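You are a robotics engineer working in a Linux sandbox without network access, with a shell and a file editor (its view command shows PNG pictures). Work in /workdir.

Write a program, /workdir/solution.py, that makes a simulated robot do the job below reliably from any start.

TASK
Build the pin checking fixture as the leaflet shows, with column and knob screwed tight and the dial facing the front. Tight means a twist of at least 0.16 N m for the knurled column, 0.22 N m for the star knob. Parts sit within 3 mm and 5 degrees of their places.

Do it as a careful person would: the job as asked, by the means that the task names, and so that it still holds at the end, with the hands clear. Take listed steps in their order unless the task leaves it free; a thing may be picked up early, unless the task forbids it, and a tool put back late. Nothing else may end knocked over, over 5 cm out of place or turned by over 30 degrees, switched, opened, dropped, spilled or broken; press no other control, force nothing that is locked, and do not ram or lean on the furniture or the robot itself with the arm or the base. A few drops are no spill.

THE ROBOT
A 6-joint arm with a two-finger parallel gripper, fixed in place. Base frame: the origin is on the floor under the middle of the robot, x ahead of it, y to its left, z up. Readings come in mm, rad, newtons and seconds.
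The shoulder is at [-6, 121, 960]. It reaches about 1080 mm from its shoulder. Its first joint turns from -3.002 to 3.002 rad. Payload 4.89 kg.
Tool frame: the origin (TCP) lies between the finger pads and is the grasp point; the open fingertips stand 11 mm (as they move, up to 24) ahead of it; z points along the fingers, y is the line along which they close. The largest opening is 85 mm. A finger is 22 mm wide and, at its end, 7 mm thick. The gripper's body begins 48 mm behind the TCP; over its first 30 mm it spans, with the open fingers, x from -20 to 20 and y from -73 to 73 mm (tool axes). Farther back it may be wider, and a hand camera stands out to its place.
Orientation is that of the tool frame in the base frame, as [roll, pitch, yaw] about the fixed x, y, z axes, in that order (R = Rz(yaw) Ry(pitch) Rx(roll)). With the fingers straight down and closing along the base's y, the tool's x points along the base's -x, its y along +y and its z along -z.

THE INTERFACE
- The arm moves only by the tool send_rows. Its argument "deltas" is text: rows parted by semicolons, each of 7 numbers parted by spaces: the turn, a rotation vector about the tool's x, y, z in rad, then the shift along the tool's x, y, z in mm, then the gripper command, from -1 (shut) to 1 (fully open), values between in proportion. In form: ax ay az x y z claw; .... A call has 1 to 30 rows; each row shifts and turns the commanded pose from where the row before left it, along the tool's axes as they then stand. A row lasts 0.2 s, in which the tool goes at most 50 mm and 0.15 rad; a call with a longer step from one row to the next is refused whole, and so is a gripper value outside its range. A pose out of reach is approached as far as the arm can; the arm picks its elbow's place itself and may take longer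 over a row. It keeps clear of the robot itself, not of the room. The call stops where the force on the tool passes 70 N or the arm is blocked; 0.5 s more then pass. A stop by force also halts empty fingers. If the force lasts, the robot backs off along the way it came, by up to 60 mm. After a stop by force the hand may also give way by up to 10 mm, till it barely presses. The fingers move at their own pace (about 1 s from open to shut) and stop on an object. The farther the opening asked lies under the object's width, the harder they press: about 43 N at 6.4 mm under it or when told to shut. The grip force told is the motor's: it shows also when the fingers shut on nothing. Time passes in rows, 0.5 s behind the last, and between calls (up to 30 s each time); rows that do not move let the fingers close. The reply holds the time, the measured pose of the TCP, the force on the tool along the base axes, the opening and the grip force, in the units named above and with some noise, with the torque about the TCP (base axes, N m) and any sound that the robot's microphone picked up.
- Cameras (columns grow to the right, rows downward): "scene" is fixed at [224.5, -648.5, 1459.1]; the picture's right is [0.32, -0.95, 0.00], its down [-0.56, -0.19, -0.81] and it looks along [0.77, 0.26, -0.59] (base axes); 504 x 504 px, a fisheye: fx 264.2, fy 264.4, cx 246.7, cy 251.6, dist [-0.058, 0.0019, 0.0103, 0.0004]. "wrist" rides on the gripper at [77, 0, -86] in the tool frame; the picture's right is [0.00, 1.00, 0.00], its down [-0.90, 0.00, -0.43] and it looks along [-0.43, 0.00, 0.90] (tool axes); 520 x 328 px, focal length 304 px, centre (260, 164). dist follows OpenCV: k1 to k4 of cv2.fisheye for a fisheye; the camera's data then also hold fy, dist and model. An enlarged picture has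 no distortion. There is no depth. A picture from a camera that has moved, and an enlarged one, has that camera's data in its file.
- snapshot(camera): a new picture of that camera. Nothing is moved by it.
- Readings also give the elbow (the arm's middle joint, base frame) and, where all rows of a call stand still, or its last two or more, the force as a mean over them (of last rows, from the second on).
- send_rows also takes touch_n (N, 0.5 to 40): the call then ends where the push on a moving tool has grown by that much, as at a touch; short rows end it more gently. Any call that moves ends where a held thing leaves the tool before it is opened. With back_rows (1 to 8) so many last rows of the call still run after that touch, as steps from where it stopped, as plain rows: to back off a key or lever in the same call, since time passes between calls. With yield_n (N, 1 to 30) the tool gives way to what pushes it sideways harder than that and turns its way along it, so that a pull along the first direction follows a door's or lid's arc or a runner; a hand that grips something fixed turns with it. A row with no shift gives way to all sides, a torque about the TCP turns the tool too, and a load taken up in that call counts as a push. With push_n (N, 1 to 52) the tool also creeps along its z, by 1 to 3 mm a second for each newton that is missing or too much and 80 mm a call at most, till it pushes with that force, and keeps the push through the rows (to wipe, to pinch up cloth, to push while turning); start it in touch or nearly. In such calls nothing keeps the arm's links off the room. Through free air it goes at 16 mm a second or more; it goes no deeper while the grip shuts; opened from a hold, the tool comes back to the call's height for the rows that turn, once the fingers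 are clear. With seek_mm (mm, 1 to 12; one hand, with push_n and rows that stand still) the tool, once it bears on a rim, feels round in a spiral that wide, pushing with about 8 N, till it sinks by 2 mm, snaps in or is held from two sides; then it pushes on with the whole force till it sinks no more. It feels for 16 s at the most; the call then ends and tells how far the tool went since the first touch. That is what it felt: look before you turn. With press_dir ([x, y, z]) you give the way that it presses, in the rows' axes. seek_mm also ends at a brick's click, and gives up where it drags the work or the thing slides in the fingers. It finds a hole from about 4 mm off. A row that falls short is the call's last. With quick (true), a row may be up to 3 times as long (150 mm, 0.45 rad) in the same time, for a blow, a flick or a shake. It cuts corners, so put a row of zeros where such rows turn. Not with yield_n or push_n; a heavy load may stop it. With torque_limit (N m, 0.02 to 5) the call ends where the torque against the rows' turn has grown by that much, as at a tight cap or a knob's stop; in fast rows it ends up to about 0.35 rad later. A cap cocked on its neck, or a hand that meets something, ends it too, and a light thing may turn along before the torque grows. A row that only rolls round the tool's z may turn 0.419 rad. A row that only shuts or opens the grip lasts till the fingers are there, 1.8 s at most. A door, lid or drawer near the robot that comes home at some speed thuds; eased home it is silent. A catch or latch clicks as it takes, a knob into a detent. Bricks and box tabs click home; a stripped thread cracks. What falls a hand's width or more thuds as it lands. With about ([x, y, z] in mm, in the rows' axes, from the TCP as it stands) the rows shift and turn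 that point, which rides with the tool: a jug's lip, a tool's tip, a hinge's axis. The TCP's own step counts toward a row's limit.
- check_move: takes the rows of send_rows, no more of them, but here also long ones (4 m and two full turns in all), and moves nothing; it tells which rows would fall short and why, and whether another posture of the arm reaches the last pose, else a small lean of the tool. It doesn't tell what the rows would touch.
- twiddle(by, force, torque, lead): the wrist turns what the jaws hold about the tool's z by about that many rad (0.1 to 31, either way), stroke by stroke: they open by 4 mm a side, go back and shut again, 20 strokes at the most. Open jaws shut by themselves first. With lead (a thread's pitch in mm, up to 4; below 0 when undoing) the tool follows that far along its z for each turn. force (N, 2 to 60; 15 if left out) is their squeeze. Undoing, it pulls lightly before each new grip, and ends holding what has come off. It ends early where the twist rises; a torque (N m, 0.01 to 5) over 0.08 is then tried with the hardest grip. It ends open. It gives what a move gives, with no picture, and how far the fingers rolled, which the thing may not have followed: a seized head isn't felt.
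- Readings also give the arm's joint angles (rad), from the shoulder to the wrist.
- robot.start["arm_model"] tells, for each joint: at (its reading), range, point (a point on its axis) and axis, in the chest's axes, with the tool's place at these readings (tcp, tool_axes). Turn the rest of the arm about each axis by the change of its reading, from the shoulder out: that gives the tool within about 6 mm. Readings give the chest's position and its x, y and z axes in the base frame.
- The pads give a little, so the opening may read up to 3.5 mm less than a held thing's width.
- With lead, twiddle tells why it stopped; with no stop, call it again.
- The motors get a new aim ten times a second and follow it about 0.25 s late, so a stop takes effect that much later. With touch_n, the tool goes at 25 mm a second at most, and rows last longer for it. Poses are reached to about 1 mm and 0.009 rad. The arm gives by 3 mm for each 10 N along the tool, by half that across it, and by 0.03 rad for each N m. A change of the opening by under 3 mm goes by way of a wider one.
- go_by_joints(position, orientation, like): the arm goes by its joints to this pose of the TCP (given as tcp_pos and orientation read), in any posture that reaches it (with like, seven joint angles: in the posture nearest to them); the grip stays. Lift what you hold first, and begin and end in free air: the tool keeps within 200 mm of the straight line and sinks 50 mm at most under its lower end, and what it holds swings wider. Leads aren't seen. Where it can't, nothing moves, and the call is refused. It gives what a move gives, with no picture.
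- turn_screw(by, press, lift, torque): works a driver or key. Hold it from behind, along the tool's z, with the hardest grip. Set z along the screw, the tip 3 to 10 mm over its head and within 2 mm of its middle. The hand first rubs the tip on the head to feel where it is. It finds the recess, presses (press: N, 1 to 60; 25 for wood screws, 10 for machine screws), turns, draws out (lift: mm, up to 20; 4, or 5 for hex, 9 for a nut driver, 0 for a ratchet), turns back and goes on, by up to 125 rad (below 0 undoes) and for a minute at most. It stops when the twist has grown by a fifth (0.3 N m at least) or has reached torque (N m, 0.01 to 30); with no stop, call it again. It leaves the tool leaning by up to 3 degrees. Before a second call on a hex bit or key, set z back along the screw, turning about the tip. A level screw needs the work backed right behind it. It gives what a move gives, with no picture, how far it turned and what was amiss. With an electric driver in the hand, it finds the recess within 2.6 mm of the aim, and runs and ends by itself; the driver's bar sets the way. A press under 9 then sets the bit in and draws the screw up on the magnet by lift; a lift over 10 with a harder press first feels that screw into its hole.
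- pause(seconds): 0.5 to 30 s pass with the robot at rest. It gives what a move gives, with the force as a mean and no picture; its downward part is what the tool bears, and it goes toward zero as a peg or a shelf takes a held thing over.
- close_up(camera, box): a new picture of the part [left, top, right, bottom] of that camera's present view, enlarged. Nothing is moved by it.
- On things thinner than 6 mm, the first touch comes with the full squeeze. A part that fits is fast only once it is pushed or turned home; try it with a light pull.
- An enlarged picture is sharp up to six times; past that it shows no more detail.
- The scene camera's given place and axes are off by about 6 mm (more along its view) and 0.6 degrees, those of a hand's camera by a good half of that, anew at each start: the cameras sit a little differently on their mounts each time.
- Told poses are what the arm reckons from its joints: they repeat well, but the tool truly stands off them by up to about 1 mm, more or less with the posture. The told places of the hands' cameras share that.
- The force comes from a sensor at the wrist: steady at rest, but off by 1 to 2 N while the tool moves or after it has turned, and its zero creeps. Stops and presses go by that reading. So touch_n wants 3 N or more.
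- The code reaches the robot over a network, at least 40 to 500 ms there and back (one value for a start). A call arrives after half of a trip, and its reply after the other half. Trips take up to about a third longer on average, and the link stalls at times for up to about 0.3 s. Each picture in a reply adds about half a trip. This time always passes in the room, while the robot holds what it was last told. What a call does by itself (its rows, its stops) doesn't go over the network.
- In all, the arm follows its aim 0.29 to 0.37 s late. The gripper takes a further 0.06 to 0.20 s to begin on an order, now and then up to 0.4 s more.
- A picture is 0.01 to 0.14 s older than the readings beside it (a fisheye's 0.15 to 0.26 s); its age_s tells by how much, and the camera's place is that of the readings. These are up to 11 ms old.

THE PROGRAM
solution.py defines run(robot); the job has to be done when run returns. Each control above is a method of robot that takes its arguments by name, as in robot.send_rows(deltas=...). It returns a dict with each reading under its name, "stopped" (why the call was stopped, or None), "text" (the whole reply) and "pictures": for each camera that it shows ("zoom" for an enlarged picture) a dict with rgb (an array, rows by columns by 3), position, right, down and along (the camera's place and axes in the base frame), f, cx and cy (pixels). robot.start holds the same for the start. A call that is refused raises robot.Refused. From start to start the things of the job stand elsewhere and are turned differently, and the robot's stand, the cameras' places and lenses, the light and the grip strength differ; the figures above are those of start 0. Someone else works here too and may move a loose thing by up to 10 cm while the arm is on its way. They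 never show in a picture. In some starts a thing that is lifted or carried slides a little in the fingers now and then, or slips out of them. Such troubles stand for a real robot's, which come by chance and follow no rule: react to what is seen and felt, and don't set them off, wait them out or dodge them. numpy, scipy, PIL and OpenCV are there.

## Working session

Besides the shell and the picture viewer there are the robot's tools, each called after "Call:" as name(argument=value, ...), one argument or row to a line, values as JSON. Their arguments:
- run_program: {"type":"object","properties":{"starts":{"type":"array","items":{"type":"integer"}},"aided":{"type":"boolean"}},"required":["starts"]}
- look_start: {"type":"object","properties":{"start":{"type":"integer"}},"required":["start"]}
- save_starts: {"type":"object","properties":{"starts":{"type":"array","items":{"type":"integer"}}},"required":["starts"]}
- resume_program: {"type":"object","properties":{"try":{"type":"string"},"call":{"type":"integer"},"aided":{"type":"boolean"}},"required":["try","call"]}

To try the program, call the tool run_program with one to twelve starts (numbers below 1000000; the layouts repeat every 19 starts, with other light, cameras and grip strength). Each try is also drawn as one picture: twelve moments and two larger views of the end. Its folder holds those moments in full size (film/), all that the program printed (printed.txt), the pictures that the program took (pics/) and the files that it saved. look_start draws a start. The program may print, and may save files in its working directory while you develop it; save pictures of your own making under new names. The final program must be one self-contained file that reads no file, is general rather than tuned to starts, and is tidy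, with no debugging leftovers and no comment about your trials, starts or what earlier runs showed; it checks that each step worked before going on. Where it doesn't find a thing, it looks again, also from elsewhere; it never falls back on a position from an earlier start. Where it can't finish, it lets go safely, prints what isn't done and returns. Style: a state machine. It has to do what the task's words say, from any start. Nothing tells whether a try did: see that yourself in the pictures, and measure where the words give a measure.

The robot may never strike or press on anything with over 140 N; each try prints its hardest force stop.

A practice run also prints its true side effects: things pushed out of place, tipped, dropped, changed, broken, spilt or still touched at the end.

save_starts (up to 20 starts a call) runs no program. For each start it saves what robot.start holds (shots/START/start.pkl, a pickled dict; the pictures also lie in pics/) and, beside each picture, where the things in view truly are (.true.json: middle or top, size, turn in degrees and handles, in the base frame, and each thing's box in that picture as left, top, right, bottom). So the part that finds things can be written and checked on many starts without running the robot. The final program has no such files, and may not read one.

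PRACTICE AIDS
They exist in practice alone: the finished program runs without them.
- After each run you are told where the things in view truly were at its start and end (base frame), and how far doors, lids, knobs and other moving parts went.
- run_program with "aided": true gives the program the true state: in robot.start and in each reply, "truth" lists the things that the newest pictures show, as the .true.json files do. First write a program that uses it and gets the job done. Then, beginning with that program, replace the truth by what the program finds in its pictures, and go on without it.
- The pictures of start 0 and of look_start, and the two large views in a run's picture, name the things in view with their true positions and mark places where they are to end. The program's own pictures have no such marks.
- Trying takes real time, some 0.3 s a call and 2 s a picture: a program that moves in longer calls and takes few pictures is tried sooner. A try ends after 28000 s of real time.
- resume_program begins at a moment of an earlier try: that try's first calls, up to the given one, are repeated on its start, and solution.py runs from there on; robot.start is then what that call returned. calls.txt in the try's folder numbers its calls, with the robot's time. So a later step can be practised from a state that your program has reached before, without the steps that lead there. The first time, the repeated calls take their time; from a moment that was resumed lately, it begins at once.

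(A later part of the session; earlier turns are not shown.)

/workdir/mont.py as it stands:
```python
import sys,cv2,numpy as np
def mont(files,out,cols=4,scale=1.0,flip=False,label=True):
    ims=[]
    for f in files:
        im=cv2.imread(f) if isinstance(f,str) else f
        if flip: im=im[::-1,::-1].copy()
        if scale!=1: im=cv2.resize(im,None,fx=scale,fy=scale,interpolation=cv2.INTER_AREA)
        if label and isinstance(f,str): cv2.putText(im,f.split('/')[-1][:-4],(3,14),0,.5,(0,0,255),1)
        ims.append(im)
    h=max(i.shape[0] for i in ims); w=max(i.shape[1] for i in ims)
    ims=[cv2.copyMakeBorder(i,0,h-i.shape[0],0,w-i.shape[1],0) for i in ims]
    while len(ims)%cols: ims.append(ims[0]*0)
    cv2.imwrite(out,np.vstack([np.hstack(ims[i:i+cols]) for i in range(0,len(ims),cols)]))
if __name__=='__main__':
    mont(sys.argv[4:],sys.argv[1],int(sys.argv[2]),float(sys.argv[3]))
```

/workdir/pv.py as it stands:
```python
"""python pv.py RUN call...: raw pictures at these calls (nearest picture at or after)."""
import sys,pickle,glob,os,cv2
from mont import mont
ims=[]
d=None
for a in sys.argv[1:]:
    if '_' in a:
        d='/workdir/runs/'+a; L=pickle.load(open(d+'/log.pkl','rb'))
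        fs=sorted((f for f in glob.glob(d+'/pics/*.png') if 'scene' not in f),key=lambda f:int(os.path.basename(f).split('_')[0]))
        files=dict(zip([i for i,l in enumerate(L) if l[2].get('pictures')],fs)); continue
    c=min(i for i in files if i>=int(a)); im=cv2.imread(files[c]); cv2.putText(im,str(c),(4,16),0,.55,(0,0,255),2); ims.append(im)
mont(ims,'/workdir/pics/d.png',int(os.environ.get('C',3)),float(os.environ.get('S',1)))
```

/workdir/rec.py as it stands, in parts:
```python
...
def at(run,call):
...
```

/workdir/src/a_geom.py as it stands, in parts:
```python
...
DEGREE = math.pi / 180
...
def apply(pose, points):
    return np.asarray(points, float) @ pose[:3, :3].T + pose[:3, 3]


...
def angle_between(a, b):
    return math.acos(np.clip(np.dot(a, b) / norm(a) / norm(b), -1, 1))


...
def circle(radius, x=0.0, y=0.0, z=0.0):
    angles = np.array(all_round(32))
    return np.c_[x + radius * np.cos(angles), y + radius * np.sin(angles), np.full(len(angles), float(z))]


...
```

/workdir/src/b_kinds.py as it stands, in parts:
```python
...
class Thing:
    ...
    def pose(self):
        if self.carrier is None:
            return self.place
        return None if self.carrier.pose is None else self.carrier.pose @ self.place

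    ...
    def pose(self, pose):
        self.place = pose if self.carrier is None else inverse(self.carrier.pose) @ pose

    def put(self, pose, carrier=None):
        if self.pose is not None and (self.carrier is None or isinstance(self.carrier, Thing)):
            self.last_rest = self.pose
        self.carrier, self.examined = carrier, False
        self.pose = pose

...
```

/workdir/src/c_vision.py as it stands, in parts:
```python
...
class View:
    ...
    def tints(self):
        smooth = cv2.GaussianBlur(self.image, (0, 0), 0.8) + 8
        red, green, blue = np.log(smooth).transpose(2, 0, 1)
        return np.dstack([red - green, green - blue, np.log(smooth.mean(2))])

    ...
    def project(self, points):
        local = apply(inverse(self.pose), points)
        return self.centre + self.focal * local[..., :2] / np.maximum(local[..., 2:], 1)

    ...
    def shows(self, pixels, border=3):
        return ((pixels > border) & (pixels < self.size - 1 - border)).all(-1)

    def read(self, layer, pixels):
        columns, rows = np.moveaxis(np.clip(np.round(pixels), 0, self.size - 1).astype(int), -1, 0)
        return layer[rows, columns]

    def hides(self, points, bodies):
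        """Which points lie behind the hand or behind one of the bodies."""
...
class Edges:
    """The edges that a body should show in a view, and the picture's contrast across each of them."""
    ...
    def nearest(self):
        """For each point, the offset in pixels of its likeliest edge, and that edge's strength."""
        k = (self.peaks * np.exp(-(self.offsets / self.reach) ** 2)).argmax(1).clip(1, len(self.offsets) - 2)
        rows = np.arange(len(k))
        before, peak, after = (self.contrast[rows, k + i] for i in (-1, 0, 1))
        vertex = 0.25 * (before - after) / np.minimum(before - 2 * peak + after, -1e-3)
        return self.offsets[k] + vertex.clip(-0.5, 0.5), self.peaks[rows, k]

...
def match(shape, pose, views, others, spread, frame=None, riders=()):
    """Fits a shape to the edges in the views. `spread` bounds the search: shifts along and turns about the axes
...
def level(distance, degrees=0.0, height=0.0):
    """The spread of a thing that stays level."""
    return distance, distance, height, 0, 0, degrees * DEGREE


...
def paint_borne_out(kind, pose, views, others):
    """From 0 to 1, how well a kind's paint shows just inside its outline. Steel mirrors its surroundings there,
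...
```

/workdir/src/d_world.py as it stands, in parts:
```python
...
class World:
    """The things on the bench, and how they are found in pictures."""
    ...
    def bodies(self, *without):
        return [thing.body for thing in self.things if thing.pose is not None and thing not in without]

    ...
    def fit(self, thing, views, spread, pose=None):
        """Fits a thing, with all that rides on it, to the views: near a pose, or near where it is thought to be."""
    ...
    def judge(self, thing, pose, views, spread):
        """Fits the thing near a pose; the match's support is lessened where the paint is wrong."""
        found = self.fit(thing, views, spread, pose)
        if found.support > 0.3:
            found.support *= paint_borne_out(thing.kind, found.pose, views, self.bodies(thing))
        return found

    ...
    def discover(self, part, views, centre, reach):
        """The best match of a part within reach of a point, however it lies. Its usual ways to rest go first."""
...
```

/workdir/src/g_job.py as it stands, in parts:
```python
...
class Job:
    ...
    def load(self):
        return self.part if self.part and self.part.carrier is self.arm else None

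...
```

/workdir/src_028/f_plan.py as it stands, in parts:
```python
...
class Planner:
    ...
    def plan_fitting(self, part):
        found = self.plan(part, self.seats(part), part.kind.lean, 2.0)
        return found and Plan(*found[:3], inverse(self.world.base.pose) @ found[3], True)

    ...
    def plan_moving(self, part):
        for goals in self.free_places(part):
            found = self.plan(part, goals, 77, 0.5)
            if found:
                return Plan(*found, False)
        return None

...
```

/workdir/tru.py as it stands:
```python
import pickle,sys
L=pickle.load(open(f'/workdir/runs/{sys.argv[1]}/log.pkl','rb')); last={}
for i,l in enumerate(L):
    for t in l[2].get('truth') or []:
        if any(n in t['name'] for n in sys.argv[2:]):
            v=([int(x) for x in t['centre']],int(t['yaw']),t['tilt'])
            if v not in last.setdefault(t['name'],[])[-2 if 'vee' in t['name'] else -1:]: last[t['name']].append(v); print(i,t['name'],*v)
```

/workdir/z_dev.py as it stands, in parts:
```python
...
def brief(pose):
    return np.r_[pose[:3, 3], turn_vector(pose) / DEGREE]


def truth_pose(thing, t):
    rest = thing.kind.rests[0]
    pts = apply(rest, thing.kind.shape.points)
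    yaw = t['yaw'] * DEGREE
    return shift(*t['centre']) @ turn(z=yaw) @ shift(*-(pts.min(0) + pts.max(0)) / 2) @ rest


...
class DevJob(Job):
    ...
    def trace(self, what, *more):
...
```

```bash
cd /workdir && python tru.py 029_start71 'brass bush' | awk '$1<440'; python tru.py 029_start71 'vee block' | head -12; grep -A22 'INJECTED DROP gauge arm' runs/029_start71/trace.txt | cut -c1-140;  grep -B14 'INJECTED DROP gauge arm' runs/029_start71/trace.txt | cut -c1-140
```

```text
0 brass bush [695, -29, 765] 145 0
431 brass bush [731, -42, 751] -6 180
0 vee block [583, 72, 753] 125 0
0 vee block [780, 276, 753] 36 0
43 vee block [780, 277, 779] 36 0
44 vee block [583, 72, 753] 125 0
44 vee block [754, 194, 746] 106 90
75 vee block [754, 194, 746] 91 90
76 vee block [583, 72, 753] 125 0
77 vee block [753, 194, 772] 80 90
78 vee block [627, -207, 942] -108 16
79 vee block [583, 72, 753] 125 0
79 vee block [588, -255, 813] -132 1
81 vee block [586, -254, 762] -133 1
INJECTED DROP gauge arm row 7 of 25 [675.  75. 981.] base [597. 210. 759.]
gauge arm, carry: dropped
>> recover gauge arm call 436 t=1114
>> choose gauge arm call 438 t=1118
>> hunt gauge arm call 438 t=1118
>> examine gauge arm call 444 t=1129
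   examine 0.83 [682.  52. 751.] tilt 42 TRUE d=4.3 tilt 0
>> choose gauge arm call 451 t=1149
>> inspect gauge arm call 451 t=1149
   base s=0.90 seen=1.00 [596.83 209.63 739.8  111.77]
   inspect s=0.97 seen=0.55 [ 0.02  0.01 -0.11 -0.03  0.03 -0.08] left vee block
   inspect s=0.99 seen=0.56 [-0.09  0.22 -0.42 -0.07 -0.05  0.09] right vee block
   inspect s=0.97 seen=1.00 [ 0.07 -0.05  0.01 -0.07 -0.09 -0.  ] end stop
   inspect s=0.83 seen=1.00 [ 0.08  0.24 -0.29  0.    0.03 -0.01] reference pin
   inspect s=0.88 seen=0.88 [ 0.07 -0.19 -0.22 -0.   -0.08  0.  ] knurled column
   inspect s=0.87 seen=0.77 [-0.11 -0.09  0.02 -0.02  0.06 -0.  ] guide rod
   inspect s=0.93 seen=0.82 [ 0.01  0.15 -0.1   0.07  0.02  0.  ] height sleeve
>> choose gauge arm call 458 t=1179
>> prepare gauge arm call 458 t=1179
   plan brass bush MOVE w 20 open 36 lean pick 0 tips [ 0.   0.  13.5] goal [ 585. -255.  740.    0.    0.  -45.]
>> aim brass bush call 458 t=1179
   aim s=0.44 seen=1.00 [-0.25  0.01  0.81 -0.    0.   -0.1 ]
>> examine brass bush call 462 t=1192
   base s=0.88 seen=1.00 [596.91 209.67 740.08 111.69]
   verify s=0.94 seen=0.87 [-0.13 -0.08  1.6  -0.99 -0.23 -2.5 ] height sleeve misfit 0.2 mm 1.6 up 1.0 deg
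   IN-HAND error (tool frame) [-0.19 -0.17 -0.52] tilt 1.2
>> choose height sleeve call 421 t=1081
>> locate gauge arm call 421 t=1081
>> prepare gauge arm call 423 t=1087
   plan gauge arm FIT w 28 open 44 lean pick 0 tips [ 0.  -0.   2.5] goal [-0.  7. 74.  0.  0.  0.]
>> aim gauge arm call 423 t=1087
   aim s=0.94 seen=0.90 [-0.25 -0.23 -0.27 -0.   -0.   -0.03]
>> grip gauge arm call 427 t=1094
   grip off [ 0.22 -0.17  0.3  -0.03 -0.09  0.16] F [-0.15 -0.11  0.39] w 28.1  
   load s=0.97 seen=0.74 [-0.48  0.29 -0.04  0.01 -0.14  0.08]
>> lift gauge arm call 432 t=1105
>> carry gauge arm call 433 t=1108
INJECTED DROP gauge arm row 7 of 25 [675.  75. 981.] base [597. 210. 759.]
```

```bash
cd /workdir && export OMP_NUM_THREADS=1 && head -8 runs/029_start71/trace.txt | cut -c1-150; python - <<'E'
from rec import *
S=pickle.load(open('runs/029_start71/states.pkl','rb')); last=0
for c,s in S.items():
    p=s['things']['brass bush'][1]; d=None if p is None else str(brief(p).round())
    if d!=last: print(c,d)
    last=d
L=pickle.load(open('runs/029_start71/log.pkl','rb'))
for i in range(420,434): print(i,L[i][0],[t['centre'] for t in L[i][2].get('truth') or [] if t['name']=='brass bush'],L[i][2].get('tcp_pos'))
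E
python pv.py 029_start71 422 425 427 432
```

```text
>> survey  call 0 t=0
>> calibrate  call 19 t=22
   calibration 0.9840682148933411 [ 0.88  5.69  1.39  0.24 -0.2  -0.12]
   leaflet [1045.73   63.09  -89.44] [[1033.0, 67.0, 873.0]]
   WRONG brass bush [702.09 -30.71 751.  ] [695.0, -29.0, 765.0]
>> choose  call 31 t=54
>> locate left vee block call 31 t=54
>> prepare left vee block call 33 t=74
31 [702. -31. 740.   0.  -0.  -0.]
339 None
352 [688. -27. 740.  -0.   0.  -0.]
451 [729. -43. 740.   0.  -0.   0.]
468 [ 730.  -43.  762. -169.  -62.    0.]
486 [ 577. -263.  750.  -85.   35.  -35.]
628 [ 585. -110.  740.    0.    0.  -45.]
659 [ -0. -38.  76.   0.  -0. 134.]
420 close_up [[695.0, -29.0, 765.0]] None
421 close_up [[695.0, -29.0, 765.0]] None
422 send_rows [[695.0, -29.0, 765.0]] [632.9, 12.9, 958.9]
423 snapshot [[695.0, -29.0, 765.0]] None
424 send_rows [[695.0, -29.0, 765.0]] [670.0, 27.2, 887.8]
425 close_up [[695.0, -29.0, 765.0]] None
426 send_rows [[695.0, -29.0, 765.0]] [698.2, 15.2, 836.5]
427 close_up [[695.0, -29.0, 765.0]] None
428 send_rows [[695.0, -29.0, 765.0]] [698.2, 15.2, 836.6]
429 send_rows [[695.0, -29.0, 765.0]] [698.3, 14.5, 811.5]
430 send_rows [[695.0, -29.0, 765.0]] [698.4, 14.8, 766.3]
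431 send_rows [[731.0, -42.0, 751.0]] [698.4, 14.8, 766.4]
432 close_up [[731.0, -42.0, 751.0]] None
433 send_rows [[731.0, -42.0, 751.0]] [698.1, 14.9, 792.3]
```

View /workdir/pics/d.png

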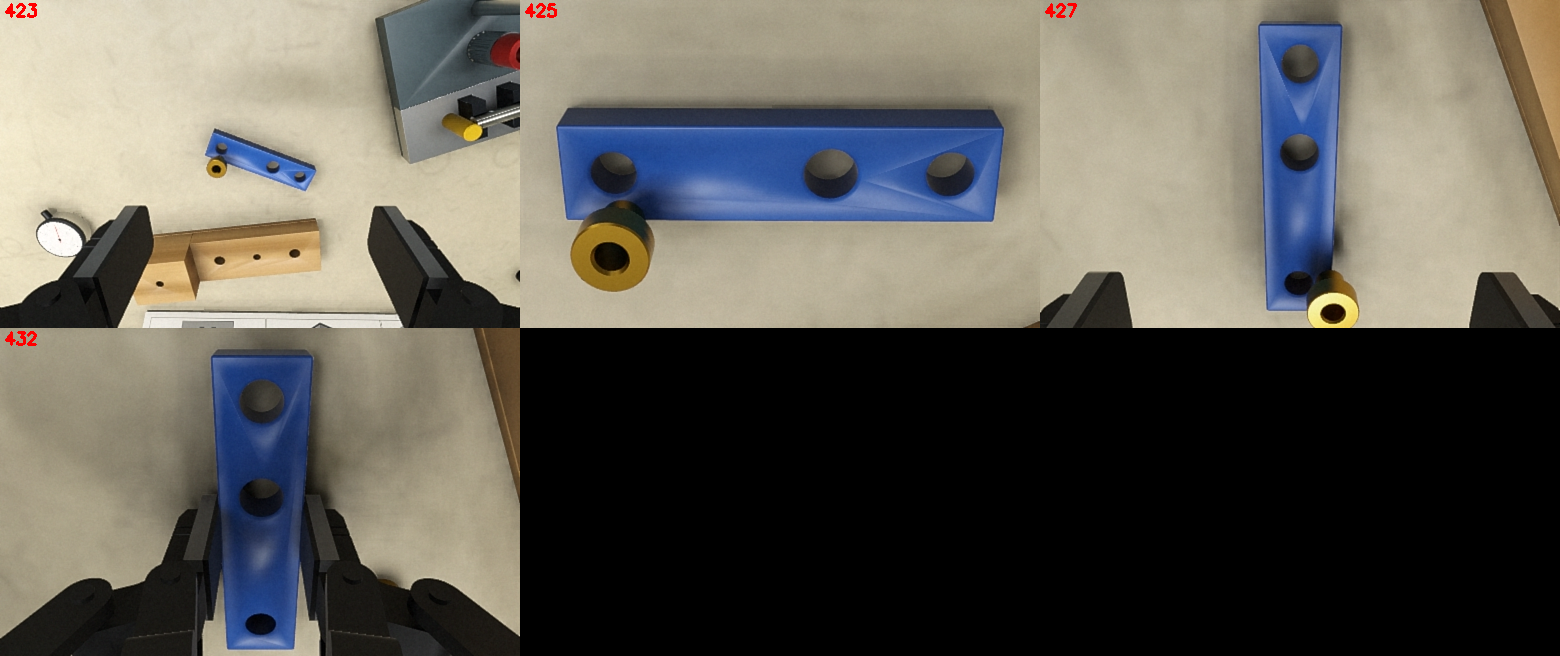

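```bash
cd /workdir && export OMP_NUM_THREADS=1 && grep -B1 -E '^   aim .*\[.*-2[56]\.' runs/029_start64/trace.txt | cut -c1-100; cat t_vee.py | head -30; cat > dbg18.py <<'E'
from rec import *
rows=[]
for run,name,c in (('029_start72','right vee block',64),('029_start64',sys.argv[1],int(sys.argv[2]))):
    job,views,truth=at(run,c); w=job.world; th=w.named[name]; V=views(c,2); r=[]
    for start in (th.pose, th.pose@th.kind.doubles[0]):
        f=match(th.kind.shape,start,V,w.bodies(th),level(4,10,1.5)); print(run,f.support,f.pose[:3,3])
        for v in V:
            im=(255*(v.image[:,:,::-1].clip(0,255)/255)**.7).astype(np.uint8).copy(); e=Edges(v,(th.kind.shape,f.pose),w.bodies(th),0); o,s=e.nearest()
            for q,ok in zip(v.project(e.points),(abs(o)<max(1.3,.35*e.scale))&(s>.2)): cv2.circle(im,tuple(q.round().astype(int)),1,(0,255,0) if ok else (0,0,255),-1)
            r.append(im[:,60:460])
    rows.append(np.hstack(r))
cv2.imwrite('pics/d.png',np.vstack(rows))
E
A=$(grep -B1 -E '^   aim .*\[.*-2[56]\.' runs/029_start64/trace.txt | head -1); python dbg18.py "$(echo $A | cut -d' ' -f3-5)" $(echo $A | cut -d' ' -f7)
```

```text
>> aim right vee block call 70 t=150
   aim s=0.99 seen=1.00 [  0.09   0.25 -26.52 -19.88 178.9    0.  ]
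from rec import *
import re
for d in sorted(glob.glob('runs/02[67]*')):
    run=os.path.basename(d); out=[]
    for l in open(d+'/trace.txt'):
        m=re.match(r'>> (aim|verify) (\w+ vee block) call (\d+)',l)
        if not m: continue
        c=int(m.group(3)); job,views,truth=at(run,c); w=job.world; th=w.named[m.group(2)]; V=views(c,2)
        t=truth(th.name,V[-1].call,[o.middle for o in w.parts[:2] if o is not th and o.pose is not None])
        if t is None or 10<t['tilt']<160: continue
        pose=truth_pose(th,t)
        a=match(th.kind.shape,pose,V,w.bodies(th),level(4,10,1.5)); b=match(th.kind.shape,pose@th.kind.doubles[0],V,w.bodies(th),level(4,10,1.5))
        out.append('%s%.2f/%.2f%s'%(m.group(1)[0],a.support,b.support,'(FLIPPED)' if t['tilt']>160 else ''))
    print(run,*out)
029_start72 0.7763185501098633 [611.55 544.86 765.83]
029_start72 0.9473684430122375 [611.55 544.85 739.89]
029_start64 0.8639456033706665 [852.22 481.33 765.41]
029_start64 0.9862068891525269 [852.22 481.33 739.48]
```

View /workdir/pics/d.png

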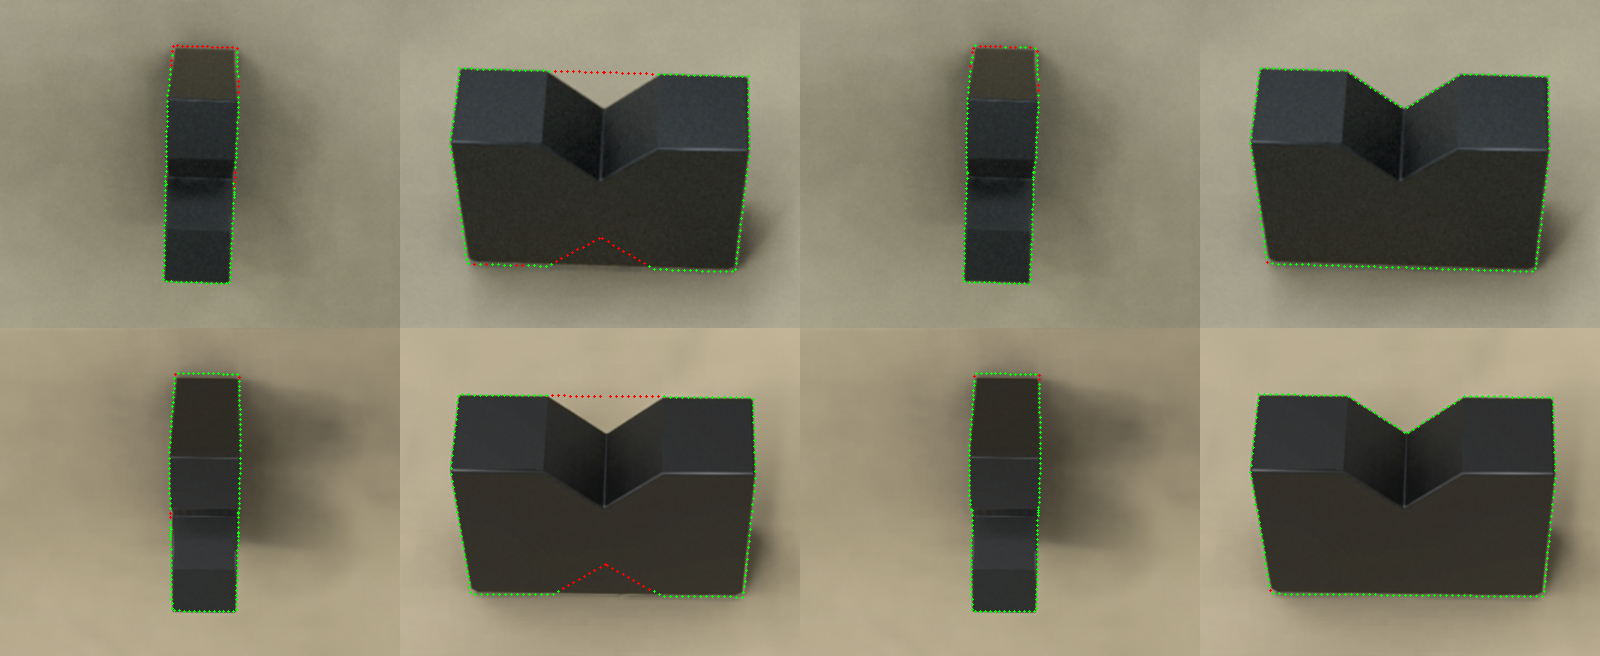

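```bash
cd /workdir && export OMP_NUM_THREADS=1 && cat > t_sheen.py <<'E'
from rec import *
import re
from multiprocessing import Pool
def sheen(v,pose,others):
    P=np.array([[x,y,13.8] for x in np.linspace(-11.5,11.5,9) for y in (-34,-28,-22,-16,-10,-4,2,24,29,34)]); W=apply(pose,P); px=v.project(W)
    ok=v.shows(px)&~v.hides(W,others)
    if ok.sum()<40: return np.nan
    b=v.read(cv2.GaussianBlur(v.tints[...,2],(0,0),1),px[ok]); A=np.c_[P[ok,:2],np.ones(ok.sum()),P[ok,1]**2]
    r=b-A@np.linalg.lstsq(A,b,rcond=None)[0]
    return r.std()
def one(d):
    run=os.path.basename(d); out=[]
    for l in open(d+'/trace.txt'):
        m=re.match(r'>> (aim|examine) (gauge arm) call (\d+)',l)
        if not m: continue
        c=int(m.group(3)); job,views,truth=at(run,c); w=job.world; th=w.named[m.group(2)]; V=views(c,2+(m.group(1)=='examine'))
        t=truth(th.name,V[-1].call)
        if t is None or 5<t['tilt']<175: continue
        f=w.fit(th,V,level(3,5,1),truth_pose(th,t))
        out.append('%s%s[%s]'%(m.group(1)[0],'F' if t['tilt']>90 else '',' '.join('%.0f'%(1000*sheen(v,f.pose,w.bodies(th))) for v in V)))
    return run[2:]+' '+' '.join(out)
with Pool(2) as p: print('\n'.join(p.map(one,sorted(glob.glob('runs/02[789]*')))))
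E
python t_sheen.py; python - <<'E'
from rec import *
job,views,truth=at('029_start58',653); w=job.world; th=w.named['dial gauge']; V=views(653,3); t=truth(th.name,V[-1].call)
p=th.pose; th.place=None; th.false_leads=[]
import __main__, dev, replay
f=w.fit(th,V,(3,3,3,.1,.1,.1),p); print(f.support,f.seen,apply(f.pose,th.kind.shape.middle),t)
for v in V: print(paint_borne_out(th.kind,f.pose,[v],w.bodies(th)), angle_between(-f.pose[:3,1],v.eye-f.pose[:3,3])/DEGREE)
E
```

```text
7_start10 a[79 97]
7_start11 a[87 96]
7_start12 a[93 130]
7_start13 
7_start14 
7_start15 a[100 115]
7_start16 a[107 95]
7_start17 a[82 91]
7_start18 a[79 77]
7_start26 a[119 110]
7_start8 a[89 90]
7_start9 a[115 136] a[115 125]
8_start38 a[105 99]
8_start39 a[103 101]
8_start40 a[85 83]
8_start41 a[75 93]
8_start42 
8_start43 
8_start44 a[73 104]
8_start45 
8_start49 a[91 101]
8_start50 a[91 108] e[100 105 105] e[100 106 110] e[97 120 106] a[103 99] e[103 104 105] e[102 115 109] e[101 118 108]
8_start51 
8_start52 
9_start57 a[103 96] e[84 89 89] a[100 97]
9_start58 a[68 88] e[68 80 92] a[84 84]
9_start59 a[93 88] aF[19 15]
9_start60 a[77 88] eF[19 15 9] aF[14 29]
9_start62 a[86 113] e[92 79 99] a[69 108]
9_start64 a[116 104] e[119 107 91] a[105 120]
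9_start66 
9_start71 a[144 170] e[127 90 96] e[126 89 94] a[89 109]
9_start72 
9_start73 a[110 110] e[121 72 99] a[204 238] a[83 98] a[82 102]
9_start74 a[93 102] eF[12 14 11] aF[10 47]
9_start75 a[76 84] e[113 83 103] a[87 108]Traceback (most recent call last):
  File "<stdin>", line 5, in <module>
  File "/workdir/src/d_world.py", line 125, in fit
    for start in [pose] + [pose @ double for double in thing.kind.doubles]]
                           ~~~~~^~~~~~~~
ValueError: matmul: Input operand 0 does not have enough dimensions (has 0, gufunc core with signature (n?,k),(k,m?)->(n?,m?) requires 1)
```

```bash
cd /workdir && export OMP_NUM_THREADS=1 && python - <<'E'
import re,glob,collections,numpy as np
for what in ('verify','inspect'):
    D=collections.defaultdict(list)
    for f in glob.glob('runs/02[89]*/trace.txt'):
        for l in open(f):
            m=re.match(r'   %s s=(\S+) seen=(\S+) \[.*\] ([a-z ]+?)( misfit|$)'%what,l)
            if m and float(m.group(2))>.3: D[m.group(3).split()[-1]].append(float(m.group(1)))
    for k,v in D.items(): print(what,k,len(v),np.sort(v)[:8],np.median(v))
E
python - <<'E'
from rec import *
job,views,truth=at('029_start58',653); w=job.world; th=w.named['dial gauge']; V=views(653,3); t=truth(th.name,V[-1].call)
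th.place=None; th.false_leads=[]
g=World.judge.__globals__; old=g['paint_borne_out']; g['paint_borne_out']=lambda *a:1
f=w.discover(th,V,np.array(t['centre'],float),th.kind.shape.radius+22); print(f.support,f.seen,apply(f.pose,th.kind.shape.middle),t)
for v in V: print(old(th.kind,f.pose,[v],w.bodies(th)), angle_between(-f.pose[:3,1],v.eye-f.pose[:3,3])/DEGREE)
th.put(f.pose); print(job.planner.plan_fitting(th), job.planner.plan_moving(th))
E
```

```text
verify block 47 [0.91 0.91 0.91 0.93 0.94 0.94 0.95 0.95] 0.97
verify stop 24 [0.94 0.94 0.94 0.94 0.96 0.97 0.97 0.98] 0.985
verify pin 23 [0.51 0.64 0.7  0.72 0.73 0.73 0.74 0.74] 0.77
verify column 18 [0.77 0.82 0.84 0.84 0.85 0.86 0.86 0.87] 0.875
verify rod 19 [0.72 0.8  0.84 0.84 0.84 0.84 0.84 0.86] 0.87
verify sleeve 17 [0.94 0.95 0.96 0.97 0.97 0.97 0.97 0.98] 0.98
verify arm 32 [0.87 0.88 0.88 0.89 0.89 0.9  0.9  0.9 ] 0.92
verify washer 16 [0.95 0.95 0.95 0.96 0.96 0.97 0.97 0.97] 0.97
verify knob 16 [0.76 0.78 0.79 0.82 0.83 0.83 0.83 0.83] 0.83
verify bush 16 [0.8  0.83 0.83 0.84 0.85 0.86 0.87 0.87] 0.885
verify gauge 18 [0.27 0.73 0.74 0.75 0.75 0.76 0.78 0.79] 0.805
inspect block 205 [0.72 0.74 0.77 0.86 0.88 0.9  0.9  0.9 ] 0.98
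inspect stop 97 [0.91 0.92 0.93 0.94 0.94 0.94 0.94 0.94] 0.98
inspect pin 79 [0.44 0.47 0.53 0.56 0.61 0.63 0.64 0.64] 0.76
inspect column 67 [0.63 0.65 0.65 0.67 0.69 0.69 0.7  0.71] 0.8
inspect rod 54 [0.51 0.64 0.66 0.68 0.68 0.71 0.71 0.72] 0.8
inspect sleeve 12 [0.86 0.92 0.92 0.93 0.96 0.96 0.97 0.98] 0.965
inspect arm 37 [0.68 0.84 0.88 0.88 0.9  0.9  0.9  0.9 ] 0.94
inspect washer 32 [0.77 0.77 0.82 0.83 0.85 0.85 0.86 0.87] 0.91
inspect knob 29 [0.83 0.84 0.84 0.85 0.85 0.85 0.86 0.86] 0.88
inspect bush 11 [0.87 0.91 0.91 0.91 0.91 0.92 0.92 0.92] 0.92
inspect gauge 15 [0.79 0.82 0.85 0.85 0.86 0.86 0.86 0.87] 0.87
0.8213625168800354 1.0 [776.74  23.86 763.33] {'name': 'dial gauge', 'centre': [776.0, 24.0, 763.0], 'size': [56.0, 20.0, 114.0], 'yaw': 12.0, 'tilt': 79, 'foot_top_z': [724.0, 802.0]}
1.0 108.85233838538917
0.0 77.36921109515839
0.0 68.48696137993174
None Plan(hold=array([[ -0.48,   0.26,  -0.84,   9.03],
       [ -0.87,   0.  ,   0.5 , -22.14],
       [  0.13,   0.97,   0.22,  -2.42],
       [  0.  ,   0.  ,   0.  ,   1.  ]]), width=np.int64(56), opening=np.int64(72), goal=array([[  -0.71,    0.  ,    0.71,  554.32],
       [  -0.71,   -0.  ,   -0.71, -269.32],
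       [   0.  ,   -1.  ,    0.  ,  750.  ],
       [   0.  ,    0.  ,    0.  ,    1.  ]]), fitting=False)
```

```bash
cd /workdir; wc -l src/*.py; cat build.sh; cat src/a_geom.py src/b_kinds.py
```

```text
   160 src/a_geom.py
   207 src/b_kinds.py
   445 src/c_vision.py
   343 src/d_world.py
   135 src/e_arm.py
   225 src/f_plan.py
   491 src/g_job.py
  2006 total
#!/bin/bash
# ./build.sh [dev]
cd /workdir
if [ "$1" = dev ]; then cat src/[a-y]_*.py z_dev.py > solution.py; else cat src/[a-y]_*.py | grep -v 'self\.trace(' > solution.py; fi
python -c "import ast;ast.parse(open('solution.py').read())"
import collections
import functools
import itertools
import math
from dataclasses import dataclass, field

import cv2
import numpy as np
from scipy.ndimage import uniform_filter
from scipy.optimize import least_squares
from scipy.spatial import ConvexHull
from scipy.spatial.transform import Rotation

BENCH = 740.0
UP = np.array([0.0, 0.0, 1.0])
DEGREE = math.pi / 180
QUARTER = math.pi / 2


# ---------------------------------------------------------------- poses and shapes (mm, rad)

def shift(x=0.0, y=0.0, z=0.0):
    pose = np.eye(4)
    pose[:3, 3] = x, y, z
    return pose


def turn(x=0.0, y=0.0, z=0.0):
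    """The pose that turns by a rotation vector."""
    pose = np.eye(4)
    pose[:3, :3] = cv2.Rodrigues(np.array([x, y, z], float))[0]
    return pose


def inverse(pose):
    result = np.eye(4)
    result[:3, :3] = pose[:3, :3].T
    result[:3, 3] = -pose[:3, :3].T @ pose[:3, 3]
    return result


def apply(pose, points):
    return np.asarray(points, float) @ pose[:3, :3].T + pose[:3, 3]


def turn_vector(pose):
    return Rotation.from_matrix(pose[:3, :3]).as_rotvec()


def blend(old, new, weight):
    """A weighted mean of two estimates of a pose; the new one alone if they don't agree."""
    change = inverse(old) @ new
    if norm(change[:3, 3]) > 1.3 or norm(turn_vector(change)) > 0.7 * DEGREE:
        return new
    return old @ shift(*change[:3, 3] * weight) @ turn(*turn_vector(change) * weight)


def heading(pose):
    return math.atan2(pose[1, 0], pose[0, 0])


def wrap(angle):
    return (angle + math.pi) % (2 * math.pi) - math.pi


def norm(vector):
    return float(np.linalg.norm(vector))


def angle_between(a, b):
    return math.acos(np.clip(np.dot(a, b) / norm(a) / norm(b), -1, 1))


def all_round(count):
    return [wrap(2 * math.pi * k / count) for k in range(count)]


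def circle(radius, x=0.0, y=0.0, z=0.0):
    angles = np.array(all_round(32))
    return np.c_[x + radius * np.cos(angles), y + radius * np.sin(angles), np.full(len(angles), float(z))]


def rectangle(width, depth, x=0.0, y=0.0, z=0.0):
    return np.array([[x + i * width / 2, y + j * depth / 2, z] for i, j in ((-1, -1), (1, -1), (1, 1), (-1, 1))])


def box(width, depth, bottom, top, x=0.0, y=0.0):
    return np.vstack([rectangle(width, depth, x, y, bottom), rectangle(width, depth, x, y, top)])


def prism(width, profile):
    """A convex (y, z) profile drawn out along x."""
    return np.array([[x, y, z] for x in (-width / 2, width / 2) for y, z in profile], float)


def cylinder(radius, bottom, top, chamfers=(0, 0), x=0.0, y=0.0):
    rings = {(radius - chamfers[0], bottom), (radius, bottom + chamfers[0]),
             (radius, top - chamfers[1]), (radius - chamfers[1], top)}
    return np.vstack([circle(r, x, y, z) for r, z in sorted(rings)])


def skin(piece, spacing):
    """Points about `spacing` apart on the surface of a convex piece."""
    points = [piece]
    for a, b, c in piece[ConvexHull(piece).simplices]:
        steps = math.ceil(max(norm(a - b), norm(b - c), norm(c - a)) / spacing * 1.5)
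        i, j = np.triu_indices(steps + 1)
        points.append(a + np.outer(i / steps, b - a) + np.outer((steps - j) / steps, c - a))
    points = np.vstack(points)
    return points[np.unique(np.round(points / spacing), axis=0, return_index=True)[1]]


class Shape:
    """A union of convex pieces. `loops` are (points, normal) of rims and borders that show on its faces, or
    with no normal, of grooves round it; `studs` are pieces whose outline shows against the others."""

    def __init__(self, pieces, loops=(), studs=()):
        self.groups = [list(pieces)] + [[stud] for stud in studs]
        self.pieces = list(pieces) + list(studs)
        self.loops = list(loops)
        self.points = np.vstack(self.pieces)
        self.low, self.high = self.points.min(0), self.points.max(0)
        self.middle = (self.low + self.high) / 2
        self.radius = np.linalg.norm(self.points - self.middle, axis=1).max()
        bulk = max(self.pieces, key=lambda piece: np.ptp(piece, axis=0).prod())
        self.pivot = (bulk.min(0) + bulk.max(0)) / 2 if len(self.pieces) > 2 else self.middle

    def planes(self):
        return [np.unique(ConvexHull(piece).equations.round(4), axis=0) for piece in self.pieces]

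    def cloud(self):
        return np.vstack([skin(piece, np.clip(np.ptp(piece, axis=0).prod() ** (1 / 3) / 6, 3, 10)) for piece in self.pieces])

    def spun(self, x=0.0, y=0.0, z=0.0):
        """The pose that turns the shape about its middle."""
        return shift(*self.middle) @ turn(x, y, z) @ shift(*-self.middle)

    def distance(self, points):
        """A lower bound of each point's distance from the shape; below zero inside."""
        return np.min([(points @ p[:, :3].T + p[:, 3]).max(1) for p in self.planes], axis=0)

    def gap(self, points, enough):
        """The least distance of the points from the shape, or `enough` if it is more than that."""
        near = ((points > self.low - enough) & (points < self.high + enough)).all(1)
        return min(enough, self.distance(points[near]).min()) if near.any() else enough

    def covers(self, points, eye, margin):
        """Which points the shape, grown by the margin, hides from the eye."""
        rays = eye - points
        rays /= np.linalg.norm(rays, axis=1, keepdims=True)
        near = np.linalg.norm(np.cross(self.middle - points, rays), axis=1) < self.radius + margin
        hidden = np.zeros(len(points), bool)
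        for planes in self.planes if near.any() else ():
            slope = rays[near] @ planes[:, :3].T + 1e-9
            crossing = (margin - points[near] @ planes[:, :3].T - planes[:, 3]) / slope
            enters = np.where(slope < 0, crossing, 1.5).max(1)
            hidden[near] |= enters < np.where(slope > 0, crossing, np.inf).min(1)
        return hidden


# ---------------------------------------------------------------- the things of the job

@dataclass
class Grip:
    """A way to hold a part. In each of its frames, y is the closing line and z the usual way in."""
    frames: list
    width: float
    depth: float            # how far the fingertips usually pass a frame's origin
    patch: np.ndarray       # (x, z) points of a frame at which a pad can bear on the part

    def turned(self, pose):
        return Grip([pose @ frame for frame in self.frames], self.width, self.depth, self.patch)


@dataclass(eq=False)
class Kind:
    shape: Shape
    paint: str
    painted: list = None    # the pieces that bear the paint, if not all
    sides: int = 1          # how often it looks the same in a turn about its z; 0 if it is round
    rests: list = field(default_factory=lambda: [np.eye(4)])   # poses on a flat top, the usual one first
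    slants: list = ()       # attitudes from which it tips over into the usual one
    reversible: bool = False    # whether it is the same upside down
    doubles: list = ()      # moves after which it looks nearly the same
    grips: list = ()
    entry: float = 0.0      # the way from its first touch at the fixture to its seat
    drop: float = 0.0       # how far above its seat it is brought, for want of room for the fingers
    torque: tuple = None    # N m that it must be screwed to, and that are aimed at
    lean: float = 20.0      # degrees by which the hand may lean while fitting it
    tolerance: float = 2.3  # mm by which it may sit beside its seat
    mark: tuple = None      # the point at which that is measured, if not its middle

    def usual(self, pose):
        """Of the poses in which it looks just the same, the one nearest to a way in which it rests."""
        flips = [np.eye(4)] + self.reversible * [self.shape.spun(y=math.pi)]
        twins = [pose @ flip @ turn(z=angle) for flip in flips for angle in all_round(self.sides or 72)]
        return max(twins, key=lambda twin: max(twin[2, :3] @ rest[2, :3] for rest in self.rests) + twin[2, 2] / 100)


DOWN = turn(y=math.pi)
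LAID = turn(x=-QUARTER)


def on_top(*loops):
    return [(loop, UP) for loop in loops]


def resting(shape, attitude):
    return shift(z=-apply(attitude, shape.points)[:, 2].min()) @ attitude


def side_grip(bottom, top, tips, width, headings=all_round(24), breadth=0.0):
    """A grip from above on upright faces that run from bottom to top, with the fingertips at height `tips`."""
    middle = (max(bottom, tips) + min(top, tips + 24)) / 2
    patch = np.array(list(itertools.product(np.linspace(-breadth / 2, breadth / 2, 9 if breadth else 1),
                                            np.linspace(middle - top, middle - bottom, 33))))
    return Grip([shift(z=middle) @ turn(z=angle) @ DOWN for angle in headings], width, middle - tips, patch)


def loose_part(shape, paint, grips, attitudes, **more):
    return Kind(shape, paint, rests=[resting(shape, a) for a in attitudes], grips=grips, **more)


def make_kinds():
    upright, flipped = np.eye(4), turn(x=math.pi)
    along, across = (0, math.pi), (QUARTER, -QUARTER)

    base = Shape([box(147, 141, 0, 8), box(150, 144, 8, 24)],
                 on_top(circle(6.2, 0, 52, 24), circle(4.25, -32.5, -38, 24), rectangle(150, 0, 0, -12, 24),
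                        rectangle(150, 144, z=24),
                        rectangle(13.2, 37, 17, -38, 24), rectangle(13.2, 37, -17, -38, 24)),
                 [cylinder(4, 24, 38, (0, 1), y=20)])
    block = Shape([box(220, 60, 0, 26), box(66, 60, 26, 54, 77)],
                  on_top(circle(4.5, 76, 0, 54), circle(6.5, 10, 0, 26), circle(4.5, -35, 0, 26)))
    cradle = Shape([box(70, 50, 0, 5.5), box(8, 36, 5.5, 20, 18), box(8, 36, 5.5, 20, -18)])
    leaflet = Shape([prism(420, [(-96, 0), (96, 0), (40, 265)])])
    vee = Shape([prism(12, [(0, 0), (s * 18, 0), (s * 18, 26), (s * 7.2, 26), (0, 18.8)]) for s in (-1, 1)])
    stop = Shape([cylinder(4, 0, 12.5, (0.8, 0)), cylinder(7.5, 12.5, 49, (0.5, 1.1))])
    pin = Shape([cylinder(6, -24, 24, (0.8, 0.8))],
                [(circle(6, z=s * z), None) for s in (-1, 1) for z in (20, 21.1)]
                + [(circle(2.2, z=s * 24), s * UP) for s in (-1, 1)])
    column = Shape([cylinder(13, 0, 30), cylinder(7, 30, 69, (0, 3)), cylinder(4, 69, 86, (0, 1))])
    rod = Shape([cylinder(6, 0, 85, (1, 1))])
    sleeve = Shape([cylinder(12, 0, 20, (0.5, 0.5))])
    arm = Shape([box(27.8, 116.8, 0, 13.8)],
                on_top(circle(6.2, 0, -45, 13.8), circle(7.2, 0, 13.2, 13.8), circle(6.4, 0, 45.3, 13.8)))
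    washer = Shape([cylinder(13, 0, 9, (0.4, 0.4))])
    knob = Shape([cylinder(11, 0, 11), cylinder(16.4, 11, 25, (0, 2.6))]
                 + [cylinder(6, 11, 25, (0, 2.6), 13.7 * math.cos(a), 13.7 * math.sin(a)) for a in all_round(6)])
    bush = Shape([cylinder(6, 0, 12, (0.8, 0)), cylinder(10, 12, 22, (0.5, 0.5))],
                 [(circle(4.65, z=22), UP), (circle(4.3), -UP)])

    facing = turn(x=QUARTER)
    face = apply(facing, cylinder(25.3, 9.9, 10))
    dial = Shape([apply(facing, cylinder(26, -10, 5)), apply(facing, cylinder(28, 5, 10, (0, 0.5))),
                  cylinder(6, -31.5, -25), cylinder(4, -54.5, -25, (1.5, 0)), cylinder(2, -77, -54, (1.2, 0)),
                  cylinder(4, 25, 36.5, (0, 0.5))],
                 [(apply(facing, circle(radius, z=10 * s)), np.array([0, -s, 0])) for radius, s in ((25.3, 1), (26, -1))])
    by_bezel = side_grip(5, 10, -4.5, 56).turned(facing)
    by_body = side_grip(-5, 10, 0, 52).turned(facing @ flipped)
    by_middle = Grip([turn(z=angle) @ turn(y=QUARTER) for angle in all_round(24)], 12, 5,
                     np.c_[np.linspace(-12, 12, 25), np.zeros(25)])
    by_sides = [side_grip(0, 14, 2.5, 28, across, 40).turned(shift(y=y)) for y in (0, -35, 35)]
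    by_flats = [side_grip(2, 14, 3, 14, across, 20).turned(shift(0, -10, 7) @ turn(y=side)) for side in across]

    return {
        'base': Kind(base, 'slate', [box(150, 84, 8, 24, y=30)]),
        'block': Kind(block, 'wood'),
        'cradle': Kind(cradle, 'wood', sides=2),
        'leaflet': Kind(leaflet, 'white'),
        'vee': loose_part(vee, 'dark', [side_grip(0, 22, 11, 12, across, 30), side_grip(0, 26, 11, 36, along, 10)],
                          [upright, turn(y=QUARTER), LAID, flipped], entry=6, sides=2, doubles=[shift(z=26) @ flipped]),
        'stop': loose_part(stop, 'yellow', [side_grip(13, 48, 35, 15)], [upright, LAID, flipped], entry=12.5,
                           painted=stop.pieces[1:], sides=0),
        'pin': loose_part(pin, 'steel', [by_middle, side_grip(-23, 23, 8, 12)], [LAID], entry=3, drop=6, sides=0,
                          slants=[turn(x=-QUARTER / 2)], reversible=True, doubles=[shift(z=2.5), shift(z=-2.5)]),
        'column': loose_part(column, 'steel', [side_grip(0, 30, 17, 26), side_grip(31, 66, 36, 14)],
                             [upright, LAID], entry=14, torque=(0.16, 0.34), lean=1, sides=0),
        'rod': loose_part(rod, 'steel', [side_grip(1, 84, 56, 12)], [upright, LAID], entry=16, sides=0, reversible=True),
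        'sleeve': loose_part(sleeve, 'red', [side_grip(0.5, 19.5, 4, 24)], [upright, LAID], entry=56, sides=0,
                             reversible=True),
        'arm': loose_part(arm, 'blue', [by_sides[0], *by_flats, *by_sides[1:]], [upright, turn(y=QUARTER)],
                          entry=36, slants=[turn(y=side / 2) for side in across], reversible=True,
                          doubles=[turn(z=math.pi)], tolerance=2.0, mark=(0, -45, 7)),
        'washer': loose_part(washer, 'dark', [side_grip(0.5, 8.5, 1.5, 26)], [upright, LAID], entry=22, sides=0,
                             reversible=True),
        'knob': loose_part(knob, 'dark', [side_grip(11, 22.5, 10, 35.5, all_round(6), 14),
                                          side_grip(-11, 0, -9, 22).turned(flipped)],
                           [upright, LAID, flipped], entry=13, torque=(0.22, 0.27), lean=1, sides=6,
                           doubles=[turn(z=20 * DEGREE), turn(z=-20 * DEGREE)]),
        'bush': loose_part(bush, 'yellow', [side_grip(12.5, 21.5, 13.5, 20), side_grip(-12, -1, -10, 12).turned(flipped)],
                           [upright, LAID, flipped], entry=12, sides=0, tolerance=2.9),
        'dial': loose_part(dial, 'white', [by_bezel, by_body], [LAID, facing], entry=45.5, lean=50, painted=[face],
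                           doubles=[turn(y=5 * DEGREE), turn(y=-5 * DEGREE)], tolerance=2.9, mark=(0, 0, -35)),
    }


KINDS = make_kinds()


@dataclass(eq=False)
class Thing:
    name: str
    kind: Kind
    seat: np.ndarray = None     # where it belongs, in the frame of the fixture's base
    host: 'Thing' = None        # the part that takes it there, if that has some play of its own
    mouth: tuple = None         # the point of the host at which it goes on or in
    carrier: object = None      # what it rides on: a holder, the base or the arm; None on the bench
    place: np.ndarray = None    # its pose on the carrier; None while that isn't known
    last_rest: np.ndarray = None    # its pose before it was picked up or went missing
    last_seen: np.ndarray = None    # the point at which it went missing
    false_leads: list = field(default_factory=list)    # points at which a close look didn't find it
    examined: bool = False      # whether it has been looked at from all round where it is

    @property
    def pose(self):
        if self.carrier is None:
            return self.place
        return None if self.carrier.pose is None else self.carrier.pose @ self.place

    @pose.setter
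    def pose(self, pose):
        self.place = pose if self.carrier is None else inverse(self.carrier.pose) @ pose

    def put(self, pose, carrier=None):
        if self.pose is not None and (self.carrier is None or isinstance(self.carrier, Thing)):
            self.last_rest = self.pose
        self.carrier, self.examined = carrier, False
        self.pose = pose

    def lose(self):
        self.last_seen = self.middle
        self.put(None)

    def dismiss(self):
        """Gives up what was taken for the thing."""
        self.false_leads.append(self.middle)
        self.last_seen = self.middle if self.last_seen is None else self.last_seen
        self.carrier = self.place = None

    @property
    def body(self):
        return self.kind.shape, self.pose

    @property
    def middle(self):
        return apply(self.pose, self.kind.shape.middle)


def finger_reach(width):
    """How far the fingertips stand ahead of the TCP at an opening."""
    return np.sqrt(57.5 ** 2 - (width / 2 - 5.5) ** 2) - 33


@functools.lru_cache(maxsize=None)
def hand(width):
    """The gripper at a whole number of mm of opening, in the tool frame: its fingers, their links and its body."""
    y, z = width / 2, finger_reach(width)
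    fingers, links = [], []
    for s in (-1, 1):
        fingers += [box(22, 7.5, z - 38, z, y=s * (y + 3.75)), box(16, 14.5, z - 34, z - 6, y=s * (y + 7.25))]
        links += [prism(28, [(s * y, z - 33), (s * (y + 15), z - 31), (s * (y + 33), z - 40), (s * y, z - 50)]),
                  prism(40, [(s * y, z - 42), (s * (y + 33), z - 42), (s * 70, z - 90), (s * 66, -95), (s * 8, -80)])]
    body = [box(40, 60, -80, -48), cylinder(40, -200, -78), box(22, 24, -120, -76, -47), box(38, 28, -116, -76, 83)]
    return Shape(fingers), Shape(links), Shape(body)
```

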